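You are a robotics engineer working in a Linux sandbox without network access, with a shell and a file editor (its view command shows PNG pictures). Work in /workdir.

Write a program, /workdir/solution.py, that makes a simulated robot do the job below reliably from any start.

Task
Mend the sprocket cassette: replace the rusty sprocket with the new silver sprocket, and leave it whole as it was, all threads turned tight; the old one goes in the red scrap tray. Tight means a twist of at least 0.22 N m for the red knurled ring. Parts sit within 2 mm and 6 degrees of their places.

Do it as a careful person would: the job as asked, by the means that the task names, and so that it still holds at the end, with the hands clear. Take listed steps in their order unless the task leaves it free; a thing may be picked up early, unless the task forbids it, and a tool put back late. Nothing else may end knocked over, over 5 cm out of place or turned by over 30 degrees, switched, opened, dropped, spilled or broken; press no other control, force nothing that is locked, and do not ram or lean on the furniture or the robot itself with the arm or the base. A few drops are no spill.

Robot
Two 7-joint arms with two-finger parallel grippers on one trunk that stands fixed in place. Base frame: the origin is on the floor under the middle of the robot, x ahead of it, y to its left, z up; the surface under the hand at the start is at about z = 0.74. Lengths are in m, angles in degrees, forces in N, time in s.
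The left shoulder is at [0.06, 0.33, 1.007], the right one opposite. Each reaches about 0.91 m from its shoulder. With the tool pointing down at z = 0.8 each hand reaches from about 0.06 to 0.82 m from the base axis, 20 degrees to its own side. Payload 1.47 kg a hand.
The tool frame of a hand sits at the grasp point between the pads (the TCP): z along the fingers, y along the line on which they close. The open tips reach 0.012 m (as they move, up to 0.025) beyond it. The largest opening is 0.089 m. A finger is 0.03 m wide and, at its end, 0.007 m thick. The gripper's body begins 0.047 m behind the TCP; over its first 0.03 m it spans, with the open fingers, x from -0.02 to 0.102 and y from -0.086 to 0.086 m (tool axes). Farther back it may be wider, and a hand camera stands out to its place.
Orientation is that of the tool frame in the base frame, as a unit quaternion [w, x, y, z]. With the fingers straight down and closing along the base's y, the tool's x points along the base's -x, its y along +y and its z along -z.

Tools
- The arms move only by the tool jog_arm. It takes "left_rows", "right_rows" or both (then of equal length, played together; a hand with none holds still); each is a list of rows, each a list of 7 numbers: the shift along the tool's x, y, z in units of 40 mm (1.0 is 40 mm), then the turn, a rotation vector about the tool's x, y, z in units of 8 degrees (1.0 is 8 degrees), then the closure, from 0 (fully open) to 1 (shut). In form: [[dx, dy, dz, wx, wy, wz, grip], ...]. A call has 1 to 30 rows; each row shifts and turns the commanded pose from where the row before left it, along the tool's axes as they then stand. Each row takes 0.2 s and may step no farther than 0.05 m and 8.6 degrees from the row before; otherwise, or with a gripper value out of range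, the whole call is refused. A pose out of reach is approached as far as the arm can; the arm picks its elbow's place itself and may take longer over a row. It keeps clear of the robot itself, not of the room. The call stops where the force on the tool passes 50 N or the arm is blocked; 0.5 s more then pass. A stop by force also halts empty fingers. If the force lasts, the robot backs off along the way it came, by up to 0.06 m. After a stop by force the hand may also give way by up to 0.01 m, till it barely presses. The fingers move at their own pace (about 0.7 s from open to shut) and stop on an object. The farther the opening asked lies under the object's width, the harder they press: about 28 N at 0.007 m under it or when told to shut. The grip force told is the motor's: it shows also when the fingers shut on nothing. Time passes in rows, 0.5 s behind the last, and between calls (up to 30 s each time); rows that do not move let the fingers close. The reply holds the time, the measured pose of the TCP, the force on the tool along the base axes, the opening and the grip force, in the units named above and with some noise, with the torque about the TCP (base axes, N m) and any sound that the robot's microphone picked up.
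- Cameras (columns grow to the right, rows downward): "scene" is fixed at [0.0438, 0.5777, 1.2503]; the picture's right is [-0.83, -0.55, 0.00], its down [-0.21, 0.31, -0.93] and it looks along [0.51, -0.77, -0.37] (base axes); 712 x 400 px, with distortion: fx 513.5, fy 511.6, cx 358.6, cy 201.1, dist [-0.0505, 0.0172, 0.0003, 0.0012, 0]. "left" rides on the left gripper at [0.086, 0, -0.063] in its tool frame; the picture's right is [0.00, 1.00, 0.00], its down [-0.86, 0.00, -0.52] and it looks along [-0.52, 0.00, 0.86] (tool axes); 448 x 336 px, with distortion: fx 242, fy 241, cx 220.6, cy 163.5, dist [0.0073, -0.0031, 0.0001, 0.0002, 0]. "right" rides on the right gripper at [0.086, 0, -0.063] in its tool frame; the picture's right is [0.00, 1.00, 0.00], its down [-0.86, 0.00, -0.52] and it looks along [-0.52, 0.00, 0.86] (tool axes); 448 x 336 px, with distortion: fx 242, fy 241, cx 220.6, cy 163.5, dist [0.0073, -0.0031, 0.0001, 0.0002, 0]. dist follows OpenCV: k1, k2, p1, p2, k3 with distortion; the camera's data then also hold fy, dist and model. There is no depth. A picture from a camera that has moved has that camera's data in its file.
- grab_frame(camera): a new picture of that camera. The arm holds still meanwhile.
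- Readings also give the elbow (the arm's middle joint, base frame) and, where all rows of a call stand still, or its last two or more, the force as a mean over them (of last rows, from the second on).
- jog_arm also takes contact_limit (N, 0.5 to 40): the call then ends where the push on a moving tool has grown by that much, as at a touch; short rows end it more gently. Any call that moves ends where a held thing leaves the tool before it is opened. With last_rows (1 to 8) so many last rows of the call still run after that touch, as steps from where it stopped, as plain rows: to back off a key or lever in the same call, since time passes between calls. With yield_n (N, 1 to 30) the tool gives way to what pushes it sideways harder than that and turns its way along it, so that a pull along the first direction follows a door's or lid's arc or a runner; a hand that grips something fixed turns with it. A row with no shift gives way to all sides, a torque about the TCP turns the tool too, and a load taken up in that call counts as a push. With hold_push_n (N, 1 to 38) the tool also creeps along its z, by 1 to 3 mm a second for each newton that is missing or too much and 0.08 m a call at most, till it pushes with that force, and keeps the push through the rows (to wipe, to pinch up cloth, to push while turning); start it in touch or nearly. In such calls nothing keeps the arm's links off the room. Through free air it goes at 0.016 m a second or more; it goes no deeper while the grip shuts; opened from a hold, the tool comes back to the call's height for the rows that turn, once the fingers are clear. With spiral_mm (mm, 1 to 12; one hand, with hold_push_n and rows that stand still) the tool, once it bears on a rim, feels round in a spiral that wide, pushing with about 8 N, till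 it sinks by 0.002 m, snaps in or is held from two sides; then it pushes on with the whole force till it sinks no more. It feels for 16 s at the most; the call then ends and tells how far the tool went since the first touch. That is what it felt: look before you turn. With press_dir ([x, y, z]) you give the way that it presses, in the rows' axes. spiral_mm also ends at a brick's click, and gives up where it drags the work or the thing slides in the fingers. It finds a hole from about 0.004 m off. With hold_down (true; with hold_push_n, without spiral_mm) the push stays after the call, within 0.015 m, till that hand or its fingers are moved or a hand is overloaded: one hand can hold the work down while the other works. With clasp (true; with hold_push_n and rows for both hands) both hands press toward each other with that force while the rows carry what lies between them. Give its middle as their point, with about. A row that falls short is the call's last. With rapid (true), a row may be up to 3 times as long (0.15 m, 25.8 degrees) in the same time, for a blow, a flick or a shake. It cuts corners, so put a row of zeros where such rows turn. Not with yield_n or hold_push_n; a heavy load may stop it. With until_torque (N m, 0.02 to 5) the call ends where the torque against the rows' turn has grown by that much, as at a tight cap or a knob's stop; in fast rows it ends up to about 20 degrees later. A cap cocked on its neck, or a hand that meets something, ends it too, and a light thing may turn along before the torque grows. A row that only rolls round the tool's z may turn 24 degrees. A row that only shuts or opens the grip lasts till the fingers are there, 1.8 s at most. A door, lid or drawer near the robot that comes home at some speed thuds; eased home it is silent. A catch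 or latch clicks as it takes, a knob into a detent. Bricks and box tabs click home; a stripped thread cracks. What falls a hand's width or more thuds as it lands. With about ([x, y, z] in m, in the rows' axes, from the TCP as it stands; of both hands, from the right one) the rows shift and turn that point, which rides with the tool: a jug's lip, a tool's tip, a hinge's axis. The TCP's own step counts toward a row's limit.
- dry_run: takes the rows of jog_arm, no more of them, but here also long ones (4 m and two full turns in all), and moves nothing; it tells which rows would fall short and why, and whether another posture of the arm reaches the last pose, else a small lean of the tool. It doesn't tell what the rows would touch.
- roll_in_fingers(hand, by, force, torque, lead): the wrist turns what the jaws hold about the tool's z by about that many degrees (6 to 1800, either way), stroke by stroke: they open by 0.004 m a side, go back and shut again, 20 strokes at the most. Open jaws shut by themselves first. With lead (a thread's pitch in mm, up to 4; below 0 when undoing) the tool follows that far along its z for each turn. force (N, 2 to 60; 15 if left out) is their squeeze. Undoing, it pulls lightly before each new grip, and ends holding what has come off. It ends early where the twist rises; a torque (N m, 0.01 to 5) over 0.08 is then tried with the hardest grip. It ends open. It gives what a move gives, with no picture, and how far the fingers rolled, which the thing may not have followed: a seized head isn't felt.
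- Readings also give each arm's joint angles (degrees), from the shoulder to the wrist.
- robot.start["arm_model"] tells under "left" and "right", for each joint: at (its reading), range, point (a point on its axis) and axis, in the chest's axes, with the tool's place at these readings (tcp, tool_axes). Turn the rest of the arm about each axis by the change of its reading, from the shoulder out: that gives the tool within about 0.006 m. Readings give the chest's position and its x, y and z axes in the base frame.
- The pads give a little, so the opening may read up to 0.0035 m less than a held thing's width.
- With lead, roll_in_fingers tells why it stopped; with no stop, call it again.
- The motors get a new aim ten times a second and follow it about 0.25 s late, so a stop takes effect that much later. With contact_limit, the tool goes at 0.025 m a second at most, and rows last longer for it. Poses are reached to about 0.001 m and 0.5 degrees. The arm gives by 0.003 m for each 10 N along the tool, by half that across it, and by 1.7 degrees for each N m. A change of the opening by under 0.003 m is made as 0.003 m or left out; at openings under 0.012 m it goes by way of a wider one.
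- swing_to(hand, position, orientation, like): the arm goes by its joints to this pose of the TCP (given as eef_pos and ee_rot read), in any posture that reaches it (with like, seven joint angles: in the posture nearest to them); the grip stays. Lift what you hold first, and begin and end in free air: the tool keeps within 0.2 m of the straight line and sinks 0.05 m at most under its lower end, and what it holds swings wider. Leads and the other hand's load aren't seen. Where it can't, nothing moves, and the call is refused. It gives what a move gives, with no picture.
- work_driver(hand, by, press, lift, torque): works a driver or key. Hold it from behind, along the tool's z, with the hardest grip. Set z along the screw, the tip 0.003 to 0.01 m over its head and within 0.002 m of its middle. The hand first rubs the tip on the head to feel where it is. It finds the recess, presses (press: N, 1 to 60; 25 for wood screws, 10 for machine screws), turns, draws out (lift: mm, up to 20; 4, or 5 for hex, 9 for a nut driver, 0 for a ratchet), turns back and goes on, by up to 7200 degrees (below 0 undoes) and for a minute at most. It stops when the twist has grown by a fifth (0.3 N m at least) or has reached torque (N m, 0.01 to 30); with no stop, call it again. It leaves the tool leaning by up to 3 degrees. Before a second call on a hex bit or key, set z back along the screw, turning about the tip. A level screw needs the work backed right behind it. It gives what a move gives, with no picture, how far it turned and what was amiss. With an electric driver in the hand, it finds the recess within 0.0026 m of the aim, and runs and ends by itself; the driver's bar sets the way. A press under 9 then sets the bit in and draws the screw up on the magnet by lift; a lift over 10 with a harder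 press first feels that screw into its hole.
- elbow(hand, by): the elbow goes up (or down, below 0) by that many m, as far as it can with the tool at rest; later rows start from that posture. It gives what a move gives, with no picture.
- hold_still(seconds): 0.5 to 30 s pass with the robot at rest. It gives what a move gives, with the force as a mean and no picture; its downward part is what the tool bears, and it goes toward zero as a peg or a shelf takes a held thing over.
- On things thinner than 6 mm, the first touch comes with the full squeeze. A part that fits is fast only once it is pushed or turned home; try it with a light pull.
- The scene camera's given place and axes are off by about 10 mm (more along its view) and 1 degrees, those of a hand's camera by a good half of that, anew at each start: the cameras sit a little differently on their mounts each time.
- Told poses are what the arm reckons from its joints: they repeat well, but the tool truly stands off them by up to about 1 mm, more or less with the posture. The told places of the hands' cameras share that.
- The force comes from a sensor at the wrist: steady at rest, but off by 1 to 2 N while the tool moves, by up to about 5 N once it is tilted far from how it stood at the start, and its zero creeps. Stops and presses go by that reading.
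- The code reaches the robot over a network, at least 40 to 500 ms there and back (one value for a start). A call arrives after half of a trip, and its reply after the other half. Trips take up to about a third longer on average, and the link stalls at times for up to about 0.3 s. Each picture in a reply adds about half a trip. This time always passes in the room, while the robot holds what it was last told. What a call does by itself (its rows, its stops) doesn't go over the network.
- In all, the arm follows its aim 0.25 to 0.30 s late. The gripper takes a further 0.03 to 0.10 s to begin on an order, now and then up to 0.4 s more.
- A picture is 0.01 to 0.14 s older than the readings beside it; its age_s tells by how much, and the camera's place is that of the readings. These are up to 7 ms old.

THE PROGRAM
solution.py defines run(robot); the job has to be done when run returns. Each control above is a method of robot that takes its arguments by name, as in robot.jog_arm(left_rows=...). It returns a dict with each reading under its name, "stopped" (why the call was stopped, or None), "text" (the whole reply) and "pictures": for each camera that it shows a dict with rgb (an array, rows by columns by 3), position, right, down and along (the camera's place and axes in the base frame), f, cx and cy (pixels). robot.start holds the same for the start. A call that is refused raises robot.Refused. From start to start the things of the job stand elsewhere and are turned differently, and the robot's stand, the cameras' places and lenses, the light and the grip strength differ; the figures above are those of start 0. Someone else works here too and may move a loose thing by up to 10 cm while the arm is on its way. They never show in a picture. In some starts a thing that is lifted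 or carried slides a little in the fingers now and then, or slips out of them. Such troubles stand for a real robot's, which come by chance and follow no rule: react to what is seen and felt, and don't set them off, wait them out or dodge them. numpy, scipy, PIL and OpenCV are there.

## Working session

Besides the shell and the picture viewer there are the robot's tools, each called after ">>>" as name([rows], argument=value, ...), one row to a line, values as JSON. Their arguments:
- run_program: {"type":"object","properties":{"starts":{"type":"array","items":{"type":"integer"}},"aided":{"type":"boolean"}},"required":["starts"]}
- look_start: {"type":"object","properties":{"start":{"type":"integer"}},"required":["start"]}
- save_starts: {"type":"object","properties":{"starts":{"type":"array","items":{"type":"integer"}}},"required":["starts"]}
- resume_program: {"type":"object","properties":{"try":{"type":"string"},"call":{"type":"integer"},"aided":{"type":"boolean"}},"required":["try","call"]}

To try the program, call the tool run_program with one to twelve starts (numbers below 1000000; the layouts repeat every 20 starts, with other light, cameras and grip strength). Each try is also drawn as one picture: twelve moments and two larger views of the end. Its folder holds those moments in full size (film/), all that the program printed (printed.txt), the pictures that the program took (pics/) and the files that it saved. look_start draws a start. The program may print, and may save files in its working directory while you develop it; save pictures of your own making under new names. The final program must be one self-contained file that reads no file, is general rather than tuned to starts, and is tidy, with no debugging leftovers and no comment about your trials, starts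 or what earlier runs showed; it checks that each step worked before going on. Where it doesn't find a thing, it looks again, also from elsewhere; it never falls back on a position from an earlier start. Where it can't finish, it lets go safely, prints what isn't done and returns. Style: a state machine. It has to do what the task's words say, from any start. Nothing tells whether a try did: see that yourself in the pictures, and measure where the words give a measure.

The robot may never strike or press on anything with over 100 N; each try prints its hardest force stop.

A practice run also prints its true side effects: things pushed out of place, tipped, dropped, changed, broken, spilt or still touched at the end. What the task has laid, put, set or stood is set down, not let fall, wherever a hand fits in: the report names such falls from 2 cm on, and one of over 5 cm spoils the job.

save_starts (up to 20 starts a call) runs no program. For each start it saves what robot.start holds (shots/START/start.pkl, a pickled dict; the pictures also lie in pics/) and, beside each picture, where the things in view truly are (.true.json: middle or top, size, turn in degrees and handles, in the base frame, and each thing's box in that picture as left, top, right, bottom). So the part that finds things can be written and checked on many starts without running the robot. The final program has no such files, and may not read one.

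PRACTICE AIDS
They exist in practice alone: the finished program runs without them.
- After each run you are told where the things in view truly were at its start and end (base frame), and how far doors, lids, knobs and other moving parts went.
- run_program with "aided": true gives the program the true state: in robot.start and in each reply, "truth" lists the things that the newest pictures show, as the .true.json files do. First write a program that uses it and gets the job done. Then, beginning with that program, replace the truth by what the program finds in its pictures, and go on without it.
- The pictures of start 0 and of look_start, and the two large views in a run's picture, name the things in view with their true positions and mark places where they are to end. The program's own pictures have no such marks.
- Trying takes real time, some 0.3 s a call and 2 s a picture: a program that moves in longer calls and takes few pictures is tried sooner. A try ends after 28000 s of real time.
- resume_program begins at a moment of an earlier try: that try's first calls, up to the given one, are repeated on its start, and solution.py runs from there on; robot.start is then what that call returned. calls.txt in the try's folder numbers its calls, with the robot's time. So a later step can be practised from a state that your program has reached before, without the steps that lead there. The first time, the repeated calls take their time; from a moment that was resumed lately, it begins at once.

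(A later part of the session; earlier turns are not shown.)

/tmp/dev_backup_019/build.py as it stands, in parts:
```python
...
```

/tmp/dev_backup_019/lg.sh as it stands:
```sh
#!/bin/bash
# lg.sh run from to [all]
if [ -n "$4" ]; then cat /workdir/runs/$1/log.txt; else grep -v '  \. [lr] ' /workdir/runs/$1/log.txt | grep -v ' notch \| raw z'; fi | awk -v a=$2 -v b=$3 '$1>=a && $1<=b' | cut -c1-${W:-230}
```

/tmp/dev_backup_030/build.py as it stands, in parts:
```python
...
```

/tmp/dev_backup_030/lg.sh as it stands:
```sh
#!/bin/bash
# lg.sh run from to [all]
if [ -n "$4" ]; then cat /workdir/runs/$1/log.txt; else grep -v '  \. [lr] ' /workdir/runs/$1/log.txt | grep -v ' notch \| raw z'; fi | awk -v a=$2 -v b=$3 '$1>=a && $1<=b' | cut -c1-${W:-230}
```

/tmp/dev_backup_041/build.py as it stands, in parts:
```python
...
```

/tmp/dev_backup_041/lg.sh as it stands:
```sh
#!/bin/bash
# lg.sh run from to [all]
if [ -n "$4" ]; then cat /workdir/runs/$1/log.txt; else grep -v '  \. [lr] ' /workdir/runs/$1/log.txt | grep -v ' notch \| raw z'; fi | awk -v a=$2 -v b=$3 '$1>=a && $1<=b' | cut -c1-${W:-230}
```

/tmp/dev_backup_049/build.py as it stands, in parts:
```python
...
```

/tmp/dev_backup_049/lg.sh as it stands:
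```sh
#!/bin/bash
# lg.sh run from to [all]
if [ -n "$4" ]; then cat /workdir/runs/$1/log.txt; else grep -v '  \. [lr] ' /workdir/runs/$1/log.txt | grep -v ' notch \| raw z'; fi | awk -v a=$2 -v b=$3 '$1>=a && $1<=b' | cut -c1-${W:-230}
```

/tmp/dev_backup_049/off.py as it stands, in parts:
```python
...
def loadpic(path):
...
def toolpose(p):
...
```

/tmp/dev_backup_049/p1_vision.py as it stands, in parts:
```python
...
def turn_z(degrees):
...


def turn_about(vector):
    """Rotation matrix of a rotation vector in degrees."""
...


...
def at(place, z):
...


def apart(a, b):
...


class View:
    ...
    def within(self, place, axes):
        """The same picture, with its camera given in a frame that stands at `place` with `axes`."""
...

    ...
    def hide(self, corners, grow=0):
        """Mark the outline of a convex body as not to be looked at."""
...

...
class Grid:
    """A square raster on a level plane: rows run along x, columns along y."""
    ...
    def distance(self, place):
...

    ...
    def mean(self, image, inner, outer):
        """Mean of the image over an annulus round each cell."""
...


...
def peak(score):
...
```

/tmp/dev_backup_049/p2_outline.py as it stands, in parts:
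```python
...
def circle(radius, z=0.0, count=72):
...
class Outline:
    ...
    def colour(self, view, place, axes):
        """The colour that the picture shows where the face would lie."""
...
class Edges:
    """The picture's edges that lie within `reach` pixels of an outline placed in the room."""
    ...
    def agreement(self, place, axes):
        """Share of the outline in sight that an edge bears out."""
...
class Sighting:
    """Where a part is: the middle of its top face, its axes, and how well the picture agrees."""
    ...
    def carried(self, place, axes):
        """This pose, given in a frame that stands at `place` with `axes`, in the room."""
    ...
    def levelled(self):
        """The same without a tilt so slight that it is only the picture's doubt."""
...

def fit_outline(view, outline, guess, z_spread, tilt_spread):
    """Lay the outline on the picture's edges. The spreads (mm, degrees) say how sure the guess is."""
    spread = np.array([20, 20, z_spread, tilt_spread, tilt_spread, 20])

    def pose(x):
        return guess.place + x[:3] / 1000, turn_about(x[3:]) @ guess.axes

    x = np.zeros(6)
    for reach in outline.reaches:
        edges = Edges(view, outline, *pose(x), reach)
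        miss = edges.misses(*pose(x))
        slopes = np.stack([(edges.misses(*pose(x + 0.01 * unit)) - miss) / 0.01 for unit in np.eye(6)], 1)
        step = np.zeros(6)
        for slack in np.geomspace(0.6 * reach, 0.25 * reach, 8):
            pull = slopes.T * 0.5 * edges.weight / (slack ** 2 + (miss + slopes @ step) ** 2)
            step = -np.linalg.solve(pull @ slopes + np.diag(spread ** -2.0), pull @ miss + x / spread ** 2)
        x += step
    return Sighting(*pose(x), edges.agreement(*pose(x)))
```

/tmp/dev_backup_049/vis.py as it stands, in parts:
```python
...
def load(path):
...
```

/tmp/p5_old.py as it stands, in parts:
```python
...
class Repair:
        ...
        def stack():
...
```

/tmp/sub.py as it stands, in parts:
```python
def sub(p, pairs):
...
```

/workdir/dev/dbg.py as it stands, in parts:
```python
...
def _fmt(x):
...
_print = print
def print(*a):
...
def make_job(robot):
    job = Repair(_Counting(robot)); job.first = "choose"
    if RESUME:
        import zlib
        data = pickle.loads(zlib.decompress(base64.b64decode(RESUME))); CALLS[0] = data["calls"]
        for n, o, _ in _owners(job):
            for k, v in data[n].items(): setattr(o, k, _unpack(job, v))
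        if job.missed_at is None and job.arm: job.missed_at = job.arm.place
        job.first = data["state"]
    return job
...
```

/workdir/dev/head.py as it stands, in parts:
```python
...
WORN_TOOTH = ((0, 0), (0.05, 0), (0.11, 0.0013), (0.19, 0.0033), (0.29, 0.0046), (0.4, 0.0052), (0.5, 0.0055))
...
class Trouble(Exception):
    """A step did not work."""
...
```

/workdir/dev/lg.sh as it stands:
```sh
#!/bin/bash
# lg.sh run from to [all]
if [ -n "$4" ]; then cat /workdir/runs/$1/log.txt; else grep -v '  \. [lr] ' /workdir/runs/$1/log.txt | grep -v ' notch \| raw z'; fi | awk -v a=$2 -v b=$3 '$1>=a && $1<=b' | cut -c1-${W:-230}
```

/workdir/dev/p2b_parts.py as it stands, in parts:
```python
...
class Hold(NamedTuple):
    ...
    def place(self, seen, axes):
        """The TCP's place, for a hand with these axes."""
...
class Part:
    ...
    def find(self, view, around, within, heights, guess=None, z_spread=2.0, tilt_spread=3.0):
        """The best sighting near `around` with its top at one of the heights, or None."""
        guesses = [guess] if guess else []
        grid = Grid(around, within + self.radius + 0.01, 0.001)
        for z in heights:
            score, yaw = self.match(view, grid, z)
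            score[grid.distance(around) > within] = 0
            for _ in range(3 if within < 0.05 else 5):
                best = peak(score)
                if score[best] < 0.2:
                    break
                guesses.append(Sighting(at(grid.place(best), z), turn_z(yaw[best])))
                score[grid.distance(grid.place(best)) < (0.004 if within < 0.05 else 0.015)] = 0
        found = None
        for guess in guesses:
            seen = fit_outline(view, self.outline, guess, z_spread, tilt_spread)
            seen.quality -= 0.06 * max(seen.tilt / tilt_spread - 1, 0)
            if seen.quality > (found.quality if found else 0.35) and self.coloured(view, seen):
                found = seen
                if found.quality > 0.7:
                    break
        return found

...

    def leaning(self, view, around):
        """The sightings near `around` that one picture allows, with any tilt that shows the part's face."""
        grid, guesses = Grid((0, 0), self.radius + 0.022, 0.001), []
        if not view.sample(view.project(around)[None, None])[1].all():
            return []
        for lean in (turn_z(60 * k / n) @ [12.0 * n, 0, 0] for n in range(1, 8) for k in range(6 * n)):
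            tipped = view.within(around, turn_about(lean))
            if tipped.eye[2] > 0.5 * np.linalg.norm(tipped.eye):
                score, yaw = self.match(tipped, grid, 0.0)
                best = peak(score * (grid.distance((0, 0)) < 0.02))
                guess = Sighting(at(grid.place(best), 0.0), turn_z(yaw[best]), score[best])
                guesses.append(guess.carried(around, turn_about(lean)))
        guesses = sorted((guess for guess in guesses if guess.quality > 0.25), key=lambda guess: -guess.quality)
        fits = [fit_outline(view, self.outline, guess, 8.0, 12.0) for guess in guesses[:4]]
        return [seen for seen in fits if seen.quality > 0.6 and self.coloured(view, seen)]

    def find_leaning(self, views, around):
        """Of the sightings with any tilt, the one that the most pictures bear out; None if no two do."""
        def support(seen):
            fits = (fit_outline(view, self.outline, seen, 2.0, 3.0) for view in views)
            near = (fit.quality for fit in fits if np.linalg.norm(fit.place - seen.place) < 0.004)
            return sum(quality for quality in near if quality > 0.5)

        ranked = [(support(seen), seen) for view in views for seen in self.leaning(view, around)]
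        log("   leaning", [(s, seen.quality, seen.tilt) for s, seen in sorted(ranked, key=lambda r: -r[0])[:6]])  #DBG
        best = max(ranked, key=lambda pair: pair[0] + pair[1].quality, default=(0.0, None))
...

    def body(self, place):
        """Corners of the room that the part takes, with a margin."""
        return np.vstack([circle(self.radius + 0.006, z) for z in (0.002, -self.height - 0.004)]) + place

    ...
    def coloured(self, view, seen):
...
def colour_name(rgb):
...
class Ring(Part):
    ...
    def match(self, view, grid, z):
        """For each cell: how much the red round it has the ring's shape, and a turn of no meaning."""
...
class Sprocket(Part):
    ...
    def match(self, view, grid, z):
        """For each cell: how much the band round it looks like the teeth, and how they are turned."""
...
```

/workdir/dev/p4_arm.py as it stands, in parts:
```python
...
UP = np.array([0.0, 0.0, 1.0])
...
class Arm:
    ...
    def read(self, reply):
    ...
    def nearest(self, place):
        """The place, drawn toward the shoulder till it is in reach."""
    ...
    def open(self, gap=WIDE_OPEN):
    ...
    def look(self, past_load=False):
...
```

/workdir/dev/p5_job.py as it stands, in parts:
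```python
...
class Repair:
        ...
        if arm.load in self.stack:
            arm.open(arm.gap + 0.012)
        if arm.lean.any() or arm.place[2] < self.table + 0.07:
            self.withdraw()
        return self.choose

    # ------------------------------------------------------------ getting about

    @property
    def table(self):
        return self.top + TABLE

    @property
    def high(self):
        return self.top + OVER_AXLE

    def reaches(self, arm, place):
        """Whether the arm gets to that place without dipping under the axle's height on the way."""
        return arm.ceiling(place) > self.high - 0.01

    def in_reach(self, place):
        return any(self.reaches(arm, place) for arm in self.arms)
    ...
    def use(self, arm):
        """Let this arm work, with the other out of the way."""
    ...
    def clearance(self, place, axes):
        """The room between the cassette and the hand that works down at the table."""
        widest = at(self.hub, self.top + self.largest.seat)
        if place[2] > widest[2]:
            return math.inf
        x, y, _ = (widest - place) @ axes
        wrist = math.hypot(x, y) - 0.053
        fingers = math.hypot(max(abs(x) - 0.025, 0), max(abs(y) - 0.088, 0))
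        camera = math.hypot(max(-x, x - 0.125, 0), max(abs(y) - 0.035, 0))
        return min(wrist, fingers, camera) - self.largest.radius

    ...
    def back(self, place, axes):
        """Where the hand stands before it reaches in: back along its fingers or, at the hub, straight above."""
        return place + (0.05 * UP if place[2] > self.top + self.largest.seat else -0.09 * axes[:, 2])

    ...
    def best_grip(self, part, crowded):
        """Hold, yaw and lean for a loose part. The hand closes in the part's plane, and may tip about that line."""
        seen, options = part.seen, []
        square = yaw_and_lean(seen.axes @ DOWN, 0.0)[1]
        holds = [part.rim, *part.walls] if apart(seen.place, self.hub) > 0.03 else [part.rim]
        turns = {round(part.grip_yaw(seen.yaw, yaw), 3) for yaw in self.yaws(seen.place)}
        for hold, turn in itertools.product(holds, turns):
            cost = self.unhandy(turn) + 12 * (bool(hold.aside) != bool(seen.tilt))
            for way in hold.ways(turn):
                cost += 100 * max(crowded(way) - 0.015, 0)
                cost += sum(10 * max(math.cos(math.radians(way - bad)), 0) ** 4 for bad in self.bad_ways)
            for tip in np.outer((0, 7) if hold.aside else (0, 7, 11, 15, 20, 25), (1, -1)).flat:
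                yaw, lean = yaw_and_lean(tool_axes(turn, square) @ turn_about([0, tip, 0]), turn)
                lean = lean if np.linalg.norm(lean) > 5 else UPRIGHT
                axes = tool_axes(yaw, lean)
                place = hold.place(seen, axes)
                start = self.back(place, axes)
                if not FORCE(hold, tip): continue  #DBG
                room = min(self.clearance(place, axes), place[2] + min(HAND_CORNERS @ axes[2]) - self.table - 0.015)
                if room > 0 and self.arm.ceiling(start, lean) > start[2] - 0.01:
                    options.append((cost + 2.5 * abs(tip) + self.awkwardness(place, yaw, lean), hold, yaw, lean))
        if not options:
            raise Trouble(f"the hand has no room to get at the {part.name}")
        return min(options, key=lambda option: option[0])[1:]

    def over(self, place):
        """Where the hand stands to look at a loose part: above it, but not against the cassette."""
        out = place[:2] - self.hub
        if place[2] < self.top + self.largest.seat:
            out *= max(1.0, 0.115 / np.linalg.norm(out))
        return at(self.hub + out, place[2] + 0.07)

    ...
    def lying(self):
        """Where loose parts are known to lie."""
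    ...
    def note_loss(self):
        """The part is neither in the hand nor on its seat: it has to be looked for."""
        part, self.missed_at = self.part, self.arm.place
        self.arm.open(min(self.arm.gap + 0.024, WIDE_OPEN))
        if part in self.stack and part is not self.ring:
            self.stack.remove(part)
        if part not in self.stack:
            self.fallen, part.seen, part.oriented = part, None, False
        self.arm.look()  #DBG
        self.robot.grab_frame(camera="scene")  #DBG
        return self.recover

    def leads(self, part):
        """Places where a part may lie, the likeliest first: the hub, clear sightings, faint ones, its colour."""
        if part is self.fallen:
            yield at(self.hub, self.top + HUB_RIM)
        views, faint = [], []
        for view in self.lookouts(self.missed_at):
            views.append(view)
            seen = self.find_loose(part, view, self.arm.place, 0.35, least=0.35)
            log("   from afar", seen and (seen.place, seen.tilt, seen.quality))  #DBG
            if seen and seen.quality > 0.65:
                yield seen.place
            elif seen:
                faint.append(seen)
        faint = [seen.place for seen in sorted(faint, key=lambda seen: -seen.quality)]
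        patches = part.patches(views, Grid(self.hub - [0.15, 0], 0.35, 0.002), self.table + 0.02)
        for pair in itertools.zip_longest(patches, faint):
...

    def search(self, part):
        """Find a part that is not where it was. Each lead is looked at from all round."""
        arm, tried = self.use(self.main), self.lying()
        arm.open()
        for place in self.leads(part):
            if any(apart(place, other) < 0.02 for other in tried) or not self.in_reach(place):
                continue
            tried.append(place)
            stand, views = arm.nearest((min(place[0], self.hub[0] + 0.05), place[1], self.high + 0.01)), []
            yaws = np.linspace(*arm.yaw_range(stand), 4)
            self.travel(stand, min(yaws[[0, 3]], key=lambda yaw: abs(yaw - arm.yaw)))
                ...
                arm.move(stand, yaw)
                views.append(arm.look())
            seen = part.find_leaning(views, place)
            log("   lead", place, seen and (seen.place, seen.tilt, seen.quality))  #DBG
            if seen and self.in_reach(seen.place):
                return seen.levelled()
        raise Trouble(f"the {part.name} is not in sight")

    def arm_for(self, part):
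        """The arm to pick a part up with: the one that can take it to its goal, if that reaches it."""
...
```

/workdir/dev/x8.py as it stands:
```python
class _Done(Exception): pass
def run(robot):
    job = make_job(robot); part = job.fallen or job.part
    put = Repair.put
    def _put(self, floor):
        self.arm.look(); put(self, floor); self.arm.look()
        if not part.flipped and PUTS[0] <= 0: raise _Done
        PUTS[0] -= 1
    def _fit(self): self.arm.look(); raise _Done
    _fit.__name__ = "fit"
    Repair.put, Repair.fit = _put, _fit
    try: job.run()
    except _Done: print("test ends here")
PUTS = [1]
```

View /tmp/a.png

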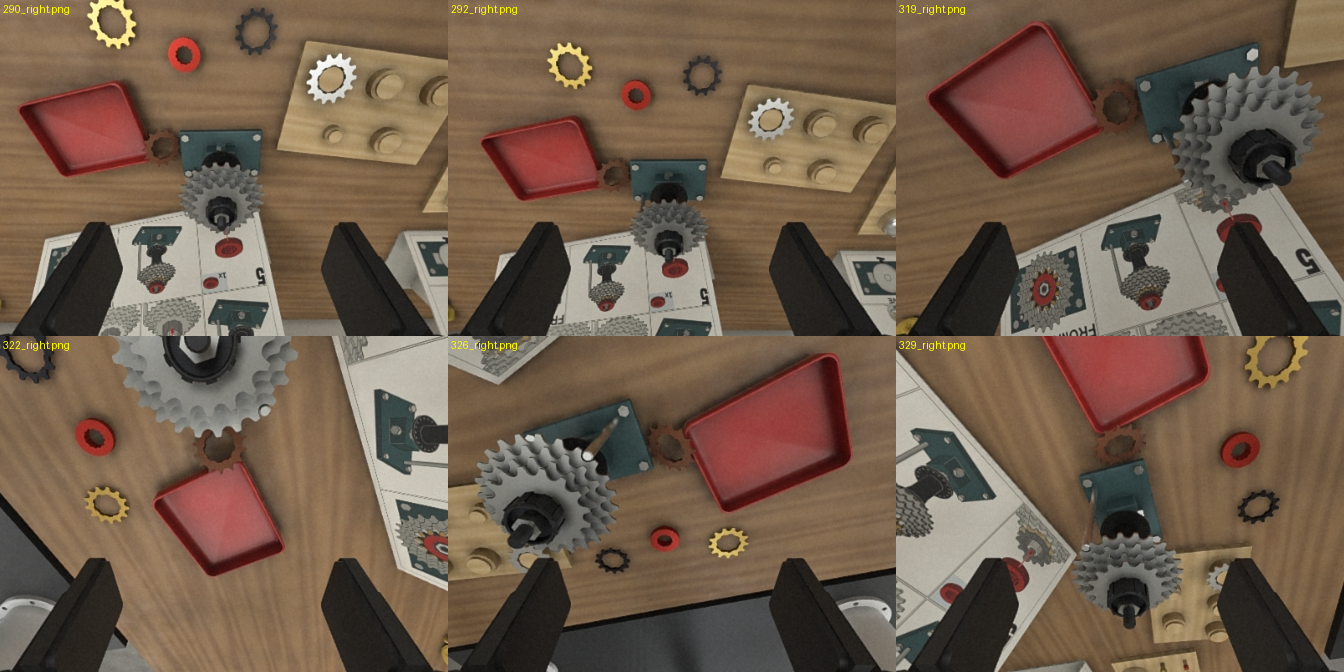

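```bash
cd /workdir; cat dev/t7.py; cat > dev/t11.py <<'E'
import glob,json,pickle,re,time
from PIL import Image
exec(open('/workdir/dev/t7.py').read())
def log(*a): pass
def views(run,nums,gap=0.0889):
    sts=sorted(glob.glob(f'/workdir/runs/{run}/state_*.pkl'),key=lambda f:int(f.split('_')[-1][:-4])); last=pickle.load(open(sts[-1],'rb')); out=[]
    for n in nums:
        f=glob.glob(f'/workdir/runs/{run}/pics/{n:03d}_*t.png')[0]; side='left' if 'left' in f else 'right'
        p=loadpic(f); a=Arm.__new__(Arm); a.place,a.axes=toolpose(p); a.gap=gap; a.mount=last[side]['mount']; a.calibrated=last[side]['calibrated']; a.load=None
        out.append(a.view(p))
    return out
PARTS=dict(silver=Sprocket("silver sprocket", "grey", 14, 0.0302, -0.018),black=Sprocket("black sprocket", "grey", 12, 0.0261, -0.008),gold=Sprocket("gold sprocket", "gold", 13, 0.0282, -0.013),rusty=Sprocket("rusty sprocket", "brown", 14, 0.0300, -0.018, WORN_TOOTH),ring=Ring())
E
cat > /tmp/t.py <<'E'
exec(open('/workdir/dev/t11.py').read())
self=PARTS['rusty']; around=np.array([.4641,-.1076,.7605])
for view in views('050_start3',[319,322,326,329]):
    grid, guesses = Grid((0, 0), self.radius + 0.022, 0.001), []
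    for lean in (turn_z(60 * k / n) @ [12.0 * n, 0, 0] for n in range(1, 8) for k in range(6 * n)):
        tipped = view.within(around, turn_about(lean))
        if tipped.eye[2] > 0.5 * np.linalg.norm(tipped.eye):
            score, yaw = self.match(tipped, grid, 0.0)
            best = peak(score * (grid.distance((0, 0)) < 0.02))
            guesses.append(Sighting(at(grid.place(best), 0.0), turn_z(yaw[best]), score[best]).carried(around, turn_about(lean)))
    guesses.sort(key=lambda g:-g.quality)
    for g in guesses[:4]:
        s=fit_outline(view,self.outline,g,8.,12.); c=self.outline.colour(view,s.place,s.axes)
        _print(f'{g.quality:.2f}',g.axes[:2,2].round(2),'->',f'{s.quality:.2f}',s.place.round(4),s.axes[:2,2].round(2),c.round(),colour_name(c))
    _print()
E
python3 /tmp/t.py
```

```text
exec(open('/workdir/solution.py').read()); exec(open('/workdir/dev/off.py').read())
import re
def log(*a): _print(*[_fmt(x) for x in a])
def views_of(run):
    fs=[f for f in sorted(glob.glob(f'runs/{run}/pics/*.png')) if '000_' not in f][1:7]; out=[]
    side='left' if 'left' in fs[0] else 'right'
    for f in fs:
        p=loadpic(f); a=Arm.__new__(Arm); a.place,a.axes=toolpose(p); a.gap=0.0889; a.mount=np.zeros(6); a.calibrated=False; a.load=None
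        out.append(a.view(p))
    return out
ring=Ring(); big=Sprocket("largest sprocket", "grey", 24, 0.0502, -0.0373)
0.21 [0.   0.59] -> 0.65 [ 0.4619 -0.1072  0.7596] [-0.11  0.54] [79. 52. 37.] brown
0.18 [0.   0.74] -> 0.65 [ 0.4619 -0.1072  0.7596] [-0.11  0.54] [79. 52. 37.] brown
0.18 [-0.2   0.55] -> 0.66 [ 0.4619 -0.1073  0.7596] [-0.11  0.53] [79. 52. 37.] brown
0.17 [-0.53 -0.53] -> 0.29 [ 0.4632 -0.1068  0.7609] [-0.58 -0.62] [71. 46. 34.] brown

0.16 [0.17 0.94] -> 0.33 [ 0.4631 -0.1138  0.7567] [0.2  0.84] [100.  65.  51.] brown
0.14 [0.   0.21] -> 0.16 [ 0.4654 -0.1088  0.7776] [-0.1   0.14] [99. 67. 52.] brown
0.13 [0.18 0.1 ] -> 0.45 [ 0.4644 -0.1051  0.7811] [ 0.41 -0.26] [99. 65. 49.] brown
0.13 [0.   0.41] -> 0.20 [ 0.4636 -0.1109  0.7717] [-0.13  0.17] [98. 64. 49.] brown

0.16 [0.37 0.64] -> 0.24 [ 0.4745 -0.1144  0.7602] [0.17 0.71] [84. 54. 42.] brown
0.15 [0.51 0.7 ] -> 0.19 [ 0.4763 -0.1209  0.7588] [0.47 0.73] [90. 58. 44.] brown
0.15 [0.53 0.53] -> 0.30 [ 0.4751 -0.1149  0.7576] [0.34 0.6 ] [85. 59. 44.] brown
0.15 [0.2  0.55] -> 0.28 [ 0.482  -0.1161  0.7783] [0.12 0.46] [87. 58. 46.] brown

0.21 [0.   0.59] -> 0.63 [ 0.4622 -0.1068  0.7591] [-0.12  0.54] [91. 60. 44.] brown
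0.17 [ 0.   -0.95] -> 0.47 [ 0.4632 -0.1103  0.7509] [-0.05 -0.95] [92. 59. 44.] brown
0.14 [ 0.72 -0.19] -> 0.20 [ 0.4567 -0.1201  0.7582] [ 0.6  -0.25] [93. 60. 45.] brown
0.14 [-0.2   0.55] -> 0.63 [ 0.4622 -0.1069  0.7592] [-0.12  0.54] [91. 60. 44.] brown
```

```bash
cd /workdir; cat > /tmp/e3.py <<'E'
exec(open('/tmp/sub.py').read())
s=open('/workdir/dev/p2_outline.py').read()
a=s.index("def fit_outline(")
s=s[:a]+'''def fit_outline(views, outline, guess, z_spread, tilt_spread):
    """Lay the outline on the pictures' edges. The spreads (mm, degrees) say how sure the guess is.

    The sighting's quality is the agreement with the better half of the pictures.
    """
    spread = np.array([20, 20, z_spread, tilt_spread, tilt_spread, 20])

    def pose(x):
        return guess.place + x[:3] / 1000, turn_about(x[3:]) @ guess.axes

    def misses(x):
        return np.concatenate([each.misses(*pose(x)) for each in edges])

    x = np.zeros(6)
    for reach in outline.reaches:
        edges = [Edges(view, outline, *pose(x), reach) for view in views]
        miss, weight = misses(x), np.concatenate([each.weight for each in edges])
        slopes = np.stack([(misses(x + 0.01 * unit) - miss) / 0.01 for unit in np.eye(6)], 1)
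        step = np.zeros(6)
        for slack in np.geomspace(0.6 * reach, 0.25 * reach, 8):
            pull = slopes.T * 0.5 * weight / (slack ** 2 + (miss + slopes @ step) ** 2)
            step = -np.linalg.solve(pull @ slopes + np.diag(spread ** -2.0), pull @ miss + x / spread ** 2)
        x += step
    agreements = sorted(each.agreement(*pose(x)) for each in edges)
    return Sighting(*pose(x), float(np.mean(agreements[len(views) // 2:])))
'''
open('/workdir/dev/p2_outline.py','w').write(s)
s=open('/workdir/dev/p2b_parts.py').read()
a=s.index("    def leaning(self"); b=s.index("    def body(self")
s=s[:a]+'''    def leaning(self, view, around):
        """The likeliest sightings near `around` that one picture allows, with any tilt that shows the part's face."""
        grid, guesses = Grid((0, 0), self.radius + 0.022, 0.001), []
        for lean in (turn_z(60 * k / max(n, 1)) @ [12.0 * n, 0, 0] for n in range(8) for k in range(max(6 * n, 1))):
            tipped = view.within(around, turn_about(lean))
            if tipped.eye[2] > 0.5 * np.linalg.norm(tipped.eye):
                score, yaw = self.match(tipped, grid, 0.0)
                best = peak(score * (grid.distance((0, 0)) < 0.02))
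                guess = Sighting(at(grid.place(best), 0.0), turn_z(yaw[best]), score[best])
                guesses.append(guess.carried(around, turn_about(lean)))
        guesses.sort(key=lambda guess: -guess.quality)
        return [fit_outline([view], self.outline, guess, 10.0, 12.0) for guess in guesses[:5]]

    def find_leaning(self, views, around):
        """The sighting near `around`, with any tilt, that pictures from several sides bear out; or None."""
        def borne_out(seen):
            return [view for view in views if (view.eye - seen.place) @ seen.axes[:, 2] > 0.03 and self.coloured(view, seen)]

        guesses = [seen for view in views for seen in self.leaning(view, around) if seen.quality > 0.4]
        fits = [fit_outline(views, self.outline, guess, 10.0, 12.0) for guess in guesses]
        log("   leaning", [(seen.quality, seen.tilt, len(borne_out(seen))) for seen in sorted(fits, key=lambda seen: -seen.quality)[:6]])  #DBG
        fits = [seen for seen in fits if seen.quality > 0.55 and len(borne_out(seen)) > 1]
        return max(fits, key=lambda seen: seen.quality, default=None)

'''+s[b:]
s=s.replace("fit_outline(view, self.outline","fit_outline([view], self.outline")
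open('/workdir/dev/p2b_parts.py','w').write(s)
sub('p5_job.py',[
('''        """Places where a part may lie, the likeliest first: the hub, clear sightings, faint ones, its colour."""
        if part is self.fallen:
''','''        """Places where a part may lie: where it was missed, the hub, clear sightings, then its tint and faint ones."""
        yield self.missed_at
        if part is self.fallen:
'''),
("            stand, views = arm.nearest((min(place[0], self.hub[0] + 0.05), place[1], self.high + 0.01)), []\n",
 "            stand, views = arm.nearest((np.clip(place[0], 0.34, self.hub[0] + 0.05), place[1], self.high + 0.01)), []\n"),
('''                views.append(arm.look())
            seen = part.find_leaning''','''                views.append(arm.look())
                if place[2] < widest[2]:
                    views[-1].hide(np.vstack([circle(self.largest.radius) + widest, at(self.hub, self.top + 0.008)]))
            seen = part.find_leaning'''),
("        arm, tried = self.use(self.main), self.lying()\n","        arm, tried, widest = self.use(self.main), self.lying(), self.widest\n"),
('''        raise Trouble(f"the {part.name} is not in sight")

    def arm_for''','''        self.visits["fetch", part] += 3     # a whole search in vain counts as several tries
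        raise Trouble(f"the {part.name} is not in sight")

    def arm_for'''),
("        part, self.missed_at = self.part, self.arm.place\n","        part, self.missed_at = self.part, at(self.arm.place, self.table + 0.01)\n"),
('''    def reaches(self''','''    @property
    def widest(self):
        """The middle of the largest sprocket."""
        return at(self.hub, self.top + self.largest.seat)

    def reaches(self'''),
('''        widest = at(self.hub, self.top + self.largest.seat)
        if place[2] > widest[2]:
            return math.inf
        x, y, _ = (widest - place) @ axes''','''        if place[2] > self.widest[2]:
            return math.inf
        x, y, _ = (self.widest - place) @ axes'''),
("        if place[2] < self.top + self.largest.seat:\n            out","        if place[2] < self.widest[2]:\n            out"),
("(0.05 * UP if place[2] > self.top + self.largest.seat else","(0.05 * UP if place[2] > self.widest[2] else"),
])
sub('dbg.py',[("job.missed_at = job.arm.place","job.missed_at = at(job.arm.place, job.table + 0.01)")])
E
python3 /tmp/e3.py; python3 dev/build.py; cat > /tmp/t.py <<'E'
exec(open('/workdir/dev/t11.py').read())
def log(*a): _print(*[_fmt(x) for x in a])
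import os
nums=sorted(int(os.path.basename(f).split('_')[0]) for f in glob.glob('runs/050_start3/pics/*right.png'))[1:]
def test(name,ns,around):
    t=time.time(); s=PARTS[name].find_leaning(views('050_start3',ns),np.array(around)); _print(name,ns,s and (s.place.round(4),round(s.tilt),round(s.quality,2)),round(time.time()-t,1))
test('rusty',nums[15:19],[.4641,-.1076,.7605])
for n in ('rusty','silver','black','gold','ring'): test(n,nums[0:4],[.4801,-.0196,.8871])
for n in ('rusty','silver','black'): test(n,nums[19:23],[.6581,-.0116,.76])
for n in ('rusty','silver','black'): test(n,nums[23:27],[.3981,.3144,.76])
for n in ('rusty','silver','black'): test(n,nums[15:19],[.312,.025,.75])
for n in ('rusty','silver','black'): test(n,nums[15:19],[.365,.118,.76])
for n in ('rusty','gold','ring'): test(n,nums[15:19],[.3,-.147,.75])
for n in ('rusty','ring'): test(n,nums[15:19],[.336,-.064,.75])
for n in ('rusty','ring'): test(n,nums[15:19],[.44,-.15,.76])
E
python3 /tmp/t.py
```

```text
1874 lines
   leaning [[0.6764 33.31 4] [0.674 33.32 4] [0.6725 33.28 4] [0.6715 33.31 4] [0.6712 33.31 4] [0.4112 12.29 4]]
rusty [319, 322, 326, 329] (array([ 0.4623, -0.1069,  0.7589]), 33, 0.68) 5.9
   leaning [[0.3152 50.66 0] [0.3066 41.13 0]]
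rusty [279, 282, 285, 290] None 6.0
   leaning [[0.3652 55.03 3] [0.3219 51.13 3] [0.2859 65.03 1]]
silver [279, 282, 285, 290] None 6.0
   leaning []
black [279, 282, 285, 290] None 5.0
   leaning []
gold [279, 282, 285, 290] None 5.3
   leaning []
ring [279, 282, 285, 290] None 1.1
   leaning [[0.311 76.75 1] [0.3097 66.58 2] [0.2666 58.31 1]]
rusty [335, 338, 341, 344] None 5.7
   leaning [[0.323 52.49 1] [0.282 71.17 1]]
silver [335, 338, 341, 344] None 5.7
   leaning [[0.2866 24.39 2] [0.2786 104.48 1]]
black [335, 338, 341, 344] None 5.1
   leaning []
rusty [351, 354, 357, 360] None 5.9
   leaning []
silver [351, 354, 357, 360] None 5.9
   leaning []
black [351, 354, 357, 360] None 5.1
   leaning [[0.6228 11.52 3] [0.6221 11.56 3] [0.6217 11.57 3] [0.6167 11.83 3] [0.6146 11.61 3] [0.6103 11.53 3]]
rusty [319, 322, 326, 329] (array([0.3157, 0.024 , 0.7399]), 12, 0.62) 6.1
   leaning [[0.5932 11.24 1] [0.5927 11.25 1] [0.5535 9.40 1] [0.4881 9.73 0] [0.4356 14.27 0] [0.4353 15.72 2]]
silver [319, 322, 326, 329] None 6.0
   leaning [[0.9432 0.8219 3] [0.9404 0.8309 3] [0.9401 0.8369 3] [0.9362 0.8512 3] [0.9337 0.8341 3] [0.9336 0.8395 3]]
black [319, 322, 326, 329] (array([0.3127, 0.0243, 0.7456]), 1, 0.94) 5.4
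   leaning [[0.3619 44.33 0] [0.3304 37.77 0] [0.3161 30.97 0]]
rusty [319, 322, 326, 329] None 5.5
   leaning [[0.3527 39.14 2]]
silver [319, 322, 326, 329] None 5.4
   leaning [[0.3742 64.11 2] [0.3645 49.76 2]]
black [319, 322, 326, 329] None 4.9
   leaning [[0.7715 7.07 1] [0.7682 6.97 1] [0.7651 7.10 1] [0.7644 7.02 1] [0.7625 7.05 1] [0.7541 7.10 1]]
rusty [319, 322, 326, 329] None 6.3
   leaning [[0.9863 0.6656 3] [0.9835 0.684 3] [0.9835 0.6681 3] [0.9835 0.6795 3] [0.9835 0.6735 3] [0.9835 0.6778 3]]
gold [319, 322, 326, 329] (array([ 0.3001, -0.1476,  0.7452]), 1, 0.99) 5.6
   leaning []
ring [319, 322, 326, 329] None 1.1
   leaning []
rusty [319, 322, 326, 329] None 5.8
   leaning [[0.9682 0.9626 3] [0.9653 0.9517 3] [0.9635 0.9813 3] [0.9619 0.9534 3] [0.9558 0.9763 3] [0.9536 0.9525 3]]
ring [319, 322, 326, 329] (array([ 0.336 , -0.064 ,  0.7529]), 1, 0.97) 1.6
   leaning []
rusty [319, 322, 326, 329] None 5.6
   leaning []
ring [319, 322, 326, 329] None 1.0
```

```bash
cd /workdir; cat > /tmp/e4.py <<'E'
exec(open('/tmp/sub.py').read())
sub('p5_job.py',[("            if seen and self.in_reach(seen.place):\n                return seen.levelled()","            if seen and self.in_reach(seen.place) and all(apart(seen.place, other) > 0.01 for other in self.lying()):\n                return seen.levelled()")])
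sub('p2b_parts.py',[('''            return [view for view in views if (view.eye - seen.place) @ seen.axes[:, 2] > 0.03 and self.coloured(view, seen)]
''','''            facing = (view for view in views if (view.eye - seen.place) @ seen.axes[:, 2] > 0.03)
            return [view for view in facing if self.coloured(view, seen)]
''')])
E
python3 /tmp/e4.py; python3 dev/build.py resume=runs/047_start3/state_230.pkl dev/x8.py
```

```text
1892 lines
```

>>> resume_program(try="047_start3", call=230, aided=true)

```text
start 3: the program ran to its end; ended at 581 s after 71 calls; force stops 0; side effects: cassette rusty was dropped, not set down; picture: runs/051_start3/film.png
truly, at the start (base frame, m): new silver sprocket middle [0.365, 0.118, 0.766], turned -98.0 degrees; gold sprocket middle [0.48, -0.02, 0.879], turned -90.0 degrees; black sprocket middle [0.48, -0.02, 0.884], turned -90.0 degrees; red knurled ring middle [0.48, -0.02, 0.888], turned -90.0 degrees; rusty sprocket middle [0.48, -0.02, 0.874], turned -90.0 degrees; scrap tray top [0.437, -0.208, 0.744], turned -79.0 degrees; red scrap tray middle [0.437, -0.208, 0.752], turned -79.0 degrees; sprocket board middle [0.413, 0.188, 0.754], turned -98.0 degrees
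truly, at the end (base frame, m): new silver sprocket middle [0.365, 0.118, 0.766], turned -98.0 degrees; gold sprocket middle [0.3, -0.147, 0.742], turned 18.0 degrees; black sprocket middle [0.312, 0.025, 0.742], turned -90.0 degrees; red knurled ring middle [0.336, -0.064, 0.746], turned -175.0 degrees; rusty sprocket middle [0.462, -0.108, 0.756], turned -57.0 degrees; scrap tray top [0.437, -0.208, 0.744], turned -78.0 degrees; red peg cap middle [0.455, 0.42, 0.763], turned -90.0 degrees; red peg cap middle [0.455, 0.368, 0.763], turned -90.0 degrees; brass striker ring middle [0.501, 0.42, 0.763], turned -90.0 degrees; brass striker ring middle [0.501, 0.368, 0.763], turned -90.0 degrees; dome board middle [0.517, 0.394, 0.752], turned -90.0 degrees; sprocket board middle [0.413, 0.188, 0.754], turned -98.0 degrees; red scrap tray middle [0.437, -0.208, 0.752], turned -78.0 degrees; bell dome middle [0.565, 0.394, 0.765], turned -90.0 degrees
564s the hand has no room to get at the rusty sprocket
564s the hand has no room to get at the rusty sprocket
564s the hand has no room to get at the rusty sprocket
564s the hand has no room to get at the rusty sprocket
564s the hand has no room to get at the rusty sprocket
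564s the hand has no room to get at the rusty sprocket
564s the hand has no room to get at the rusty sprocket
564s the hand has no room to get at the rusty sprocket
564s the hand has no room to get at the rusty sprocket
564s the hand has no room to get at the rusty sprocket
564s the hand has no room to get at the rusty sprocket
564s the hand has no room to get at the rusty sprocket
581s Not done: the rusty sprocket is not in the scrap tray; the silver sprocket is not on the hub; the gold sprocket is not on the hub; the black sprocket is not on the hub; the red ring is not on the hub; the ring is not tightened.
```

```bash
cd /workdir; W=250 dev/lg.sh 051_start3 0 9999 | grep -v 'PIC [0-9]* $\|afar' | head -40
```

```text
   0.0 STATE fetch rusty sprocket #230
 441.6       PIC 233 new silver sprocket [0.365, 0.118, 0.766] y-98.0 t0; gold sprocket [0.3, -0.147, 0.742] y18.0 t0; black sprocket [0.312, 0.025, 0.742] y-90.0 t0; red knurled ring [0.336, -0.064, 0.746] y-175.0 t0; rusty sprocket [0.462, -0.108, 
 452.1    leaning []
 452.1    lead [0.4802 -0.0194 0.7505] None
 529.6    patch [0.4641 -0.1076] 0.2482
 550.5    leaning [[0.7746 33.00 4] [0.7738 33.01 4] [0.7718 33.01 4] [0.7717 33.00 4] [0.7712 33.01 4] [0.7707 33.02 4]]
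 550.5    lead [0.4641 -0.1076 0.7605] [[0.4622 -0.1068 0.7588] 33.00 0.7746]
 563.9 PRINT the hand has no room to get at the rusty sprocket
 563.9 STATE fetch rusty sprocket #287
 563.9 PRINT the hand has no room to get at the rusty sprocket
 563.9 STATE fetch rusty sprocket #288
 563.9 PRINT the hand has no room to get at the rusty sprocket
 563.9 STATE fetch rusty sprocket #289
 563.9 PRINT the hand has no room to get at the rusty sprocket
 563.9 STATE fetch rusty sprocket #290
 563.9 PRINT the hand has no room to get at the rusty sprocket
 563.9 STATE fetch rusty sprocket #291
 563.9 PRINT the hand has no room to get at the rusty sprocket
 563.9 STATE fetch rusty sprocket #292
 563.9 PRINT the hand has no room to get at the rusty sprocket
 563.9 STATE fetch rusty sprocket #293
 563.9 PRINT the hand has no room to get at the rusty sprocket
 563.9 STATE fetch rusty sprocket #294
 563.9 PRINT the hand has no room to get at the rusty sprocket
 563.9 STATE fetch rusty sprocket #295
 563.9 PRINT the hand has no room to get at the rusty sprocket
 563.9 STATE fetch rusty sprocket #296
 563.9 PRINT the hand has no room to get at the rusty sprocket
 563.9 STATE fetch rusty sprocket #297
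 563.9 PRINT the hand has no room to get at the rusty sprocket
 563.9 STATE give_up rusty sprocket #298
 581.0 PRINT Not done: the rusty sprocket is not in the scrap tray; the silver sprocket is not on the hub; the gold sprocket is not on the hub; the black sprocket is not on the hub; the red ring is not on the hub; the ring is not tightened.
```

```bash
cd /workdir; cat > /tmp/e5.py <<'E'
exec(open('/tmp/sub.py').read())
sub('p5_job.py',[("(0, 7, 11, 15, 20, 25), (1, -1)).flat","(0, 7, 11, 15, 20, 25, 32, 40, 50), (1, -1)).flat"),
("            if any(apart(place, other) < 0.02 for other in tried) or","            if any(np.linalg.norm(place - other) < 0.025 for other in tried) or"),
])
E
python3 /tmp/e5.py; python3 dev/build.py resume=runs/047_start3/state_230.pkl dev/x8.py
```

```text
1892 lines
```

>>> resume_program(try="047_start3", call=230, aided=true)

```text
start 3: the program ran to its end; ended at 661 s after 117 calls; force stops 0; side effects: cassette large is still touched; picture: runs/052_start3/film.png
truly, at the start (base frame, m): new silver sprocket middle [0.365, 0.118, 0.766], turned -98.0 degrees; gold sprocket middle [0.48, -0.02, 0.879], turned -90.0 degrees; black sprocket middle [0.48, -0.02, 0.884], turned -90.0 degrees; red knurled ring middle [0.48, -0.02, 0.888], turned -90.0 degrees; rusty sprocket middle [0.48, -0.02, 0.874], turned -90.0 degrees; scrap tray top [0.437, -0.208, 0.744], turned -79.0 degrees; red scrap tray middle [0.437, -0.208, 0.752], turned -79.0 degrees; sprocket board middle [0.413, 0.188, 0.754], turned -98.0 degrees
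truly, at the end (base frame, m): new silver sprocket middle [0.365, 0.119, 0.856], turned -98.0 degrees; gold sprocket middle [0.3, -0.147, 0.742], turned 18.0 degrees; black sprocket middle [0.312, 0.025, 0.742], turned -90.0 degrees; red knurled ring middle [0.336, -0.064, 0.746], turned -175.0 degrees; rusty sprocket middle [0.432, -0.217, 0.746], turned -65.0 degrees; scrap tray top [0.437, -0.208, 0.744], turned -78.0 degrees; sprocket board middle [0.413, 0.188, 0.754], turned -98.0 degrees; red peg cap middle [0.455, 0.368, 0.763], turned -90.0 degrees; brass striker ring middle [0.501, 0.368, 0.763], turned -90.0 degrees; red peg cap middle [0.455, 0.42, 0.763], turned -90.0 degrees; dome board middle [0.517, 0.394, 0.752], turned -90.0 degrees; brass striker ring middle [0.501, 0.42, 0.763], turned -90.0 degrees; bell dome middle [0.565, 0.394, 0.765], turned -90.0 degrees; red scrap tray middle [0.437, -0.208, 0.752], turned -78.0 degrees; cassette leaflet middle [0.711, -0.143, 0.873], turned -76.0 degrees
660s test ends here
```

```bash
cd /workdir; W=250 dev/lg.sh 052_start3 450 9999 | grep -v 'PIC [0-9]* $\|afar' | head -40
```

```text
 452.3    leaning [[0.2407 64.50 0]]
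 452.3    lead [0.4802 -0.0194 0.7505] None
 471.5    leaning []
 471.5    lead [0.4801 -0.0196 0.8871] None
 544.9    patch [0.4641 -0.1076] 0.2486
 565.6    leaning [[0.7205 33.60 4] [0.7205 33.61 4] [0.7201 33.62 4] [0.7196 33.61 4] [0.7193 33.61 4] [0.719 33.62 4]]
 565.6    lead [0.4641 -0.1076 0.7605] [[0.4623 -0.1069 0.7591] 33.60 0.7205]
 578.7    seen rusty sprocket [462.26 -106.86 759.06] 18.72 33.60 0.7205 yaw -295.89 -291.25 lean [13.06 -29.75] room 0.0082 [0.0596 0.004 0. 0.]
 593.1    touch rusty sprocket found-expected 1.16
 598.3    take [0.0596 0.004 0.005 0.] deep 5.40
 608.4       PIC 313 rusty sprocket [0.408, -0.133, 0.831] y-40.0 t50
 608.4    in hand rusty sprocket NOT SEEN
 608.4 STATE scrap rusty sprocket #313
 612.1 PRINT swing refused it found no way there; nothing moved
 615.6       PIC 319 rusty sprocket [0.434, -0.214, 0.918] y-56.0 t50
 615.6    tray [0.8177 [0.4361 -0.2096] 102.09]
 617.9       PIC 321 rusty sprocket [0.432, -0.216, 0.847] y-56.0 t50
 617.9    tray [0.6027 [0.4361 -0.2096] 101.89]
 619.7       PIC 323 rusty sprocket [0.436, -0.212, 0.847] y-56.0 t50
 625.0    put rusty sprocket over floor 20.97 [-0.1 0.6 1.40]
 628.2       PIC 328 rusty sprocket [0.432, -0.217, 0.746] y-65.0 t0
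 628.2    scrapped 1.31 1.00
 628.2 STATE fetch silver sprocket #329
 642.1    seen silver sprocket [365.05 118.41 768.91] -97.83 0. 0.9004 yaw -1.38 -17.82 lean [0. 0.] room 0.0765 [0.06 0.004 0. 0.]
 649.6    touch silver sprocket found-expected 0.3049
 654.3    take [0.06 0.004 0. 0.] deep -0.253
 659.5       PIC 346 new silver sprocket [0.365, 0.119, 0.857] y-98.0 t1
 659.5    in hand silver sprocket offset [-0.6673 0.5356 16.98] deep 0.1081 moved [0.8137 0.3973 0.1066] 0.0037 tilt 0.792 q 0.9447 at [0.3664 0.1189 0.8589]
 659.5 STATE fit silver sprocket #346
 659.5       PIC 347 new silver sprocket [0.365, 0.119, 0.856] y-98.0 t1
 659.5 PRINT test ends here
```

```bash
cd /workdir; python3 dev/build.py dev/x4.py; cat > dev/drops.py <<'E'
import sys,glob,re
tot=ok=0
for d in sorted(glob.glob(f'/workdir/runs/{sys.argv[1]}_*')):
    L=open(d+'/log.txt').read().split('\n'); print('==',d.split('/')[-1],L[-2][:7],[l for l in L if '  hub ' in l][0][10:32] if any('  hub ' in l for l in L) else '')
    ks=[i for i,l in enumerate(L) if ' DROP ' in l]+[len(L)]
    for a,b in zip(ks,ks[1:]):
        S=L[a:b]; name=S[0].split()[2]
        tr=next((m.group(0) for l in S for m in [re.search(r'(?<='+name+r' )[a-z ]*\[[-\d., ]+\] y\S+ t\d+',l)] if m and 'PIC' in l),'?').replace('sprocket ','').replace('knurled ring ','')
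        tr=re.sub(r' y\S+','',tr)
        ev=[]
        for l in S[2:]:
            if ' take [' in l: ev.append('W' if not re.search(r' 0\.\] deep',l) else 'r')
            elif 'STATE turn_over' in l: ev.append('F')
            elif 'PRINT' in l and 'swing refused' not in l: ev.append('<'+' '.join(l.split('PRINT ')[1].replace('the ','').replace(' sprocket','').split()[:6])+'>')
        bad=any('Not done' in l for l in S); tot+=1; ok+=not bad
        out=[]
        for e in ev:
            if out and out[-1][0]==e: out[-1][1]+=1
            else: out.append([e,1])
        print(' ',S[0][:7],name,tr,''.join(e+(f'x{n}' if n>1 else '') for e,n in out)[:int(sys.argv[2]) if len(sys.argv)>2 else 200],'FAIL' if bad else '')
print(ok,'of',tot)
E
```

```text
1901 lines
```

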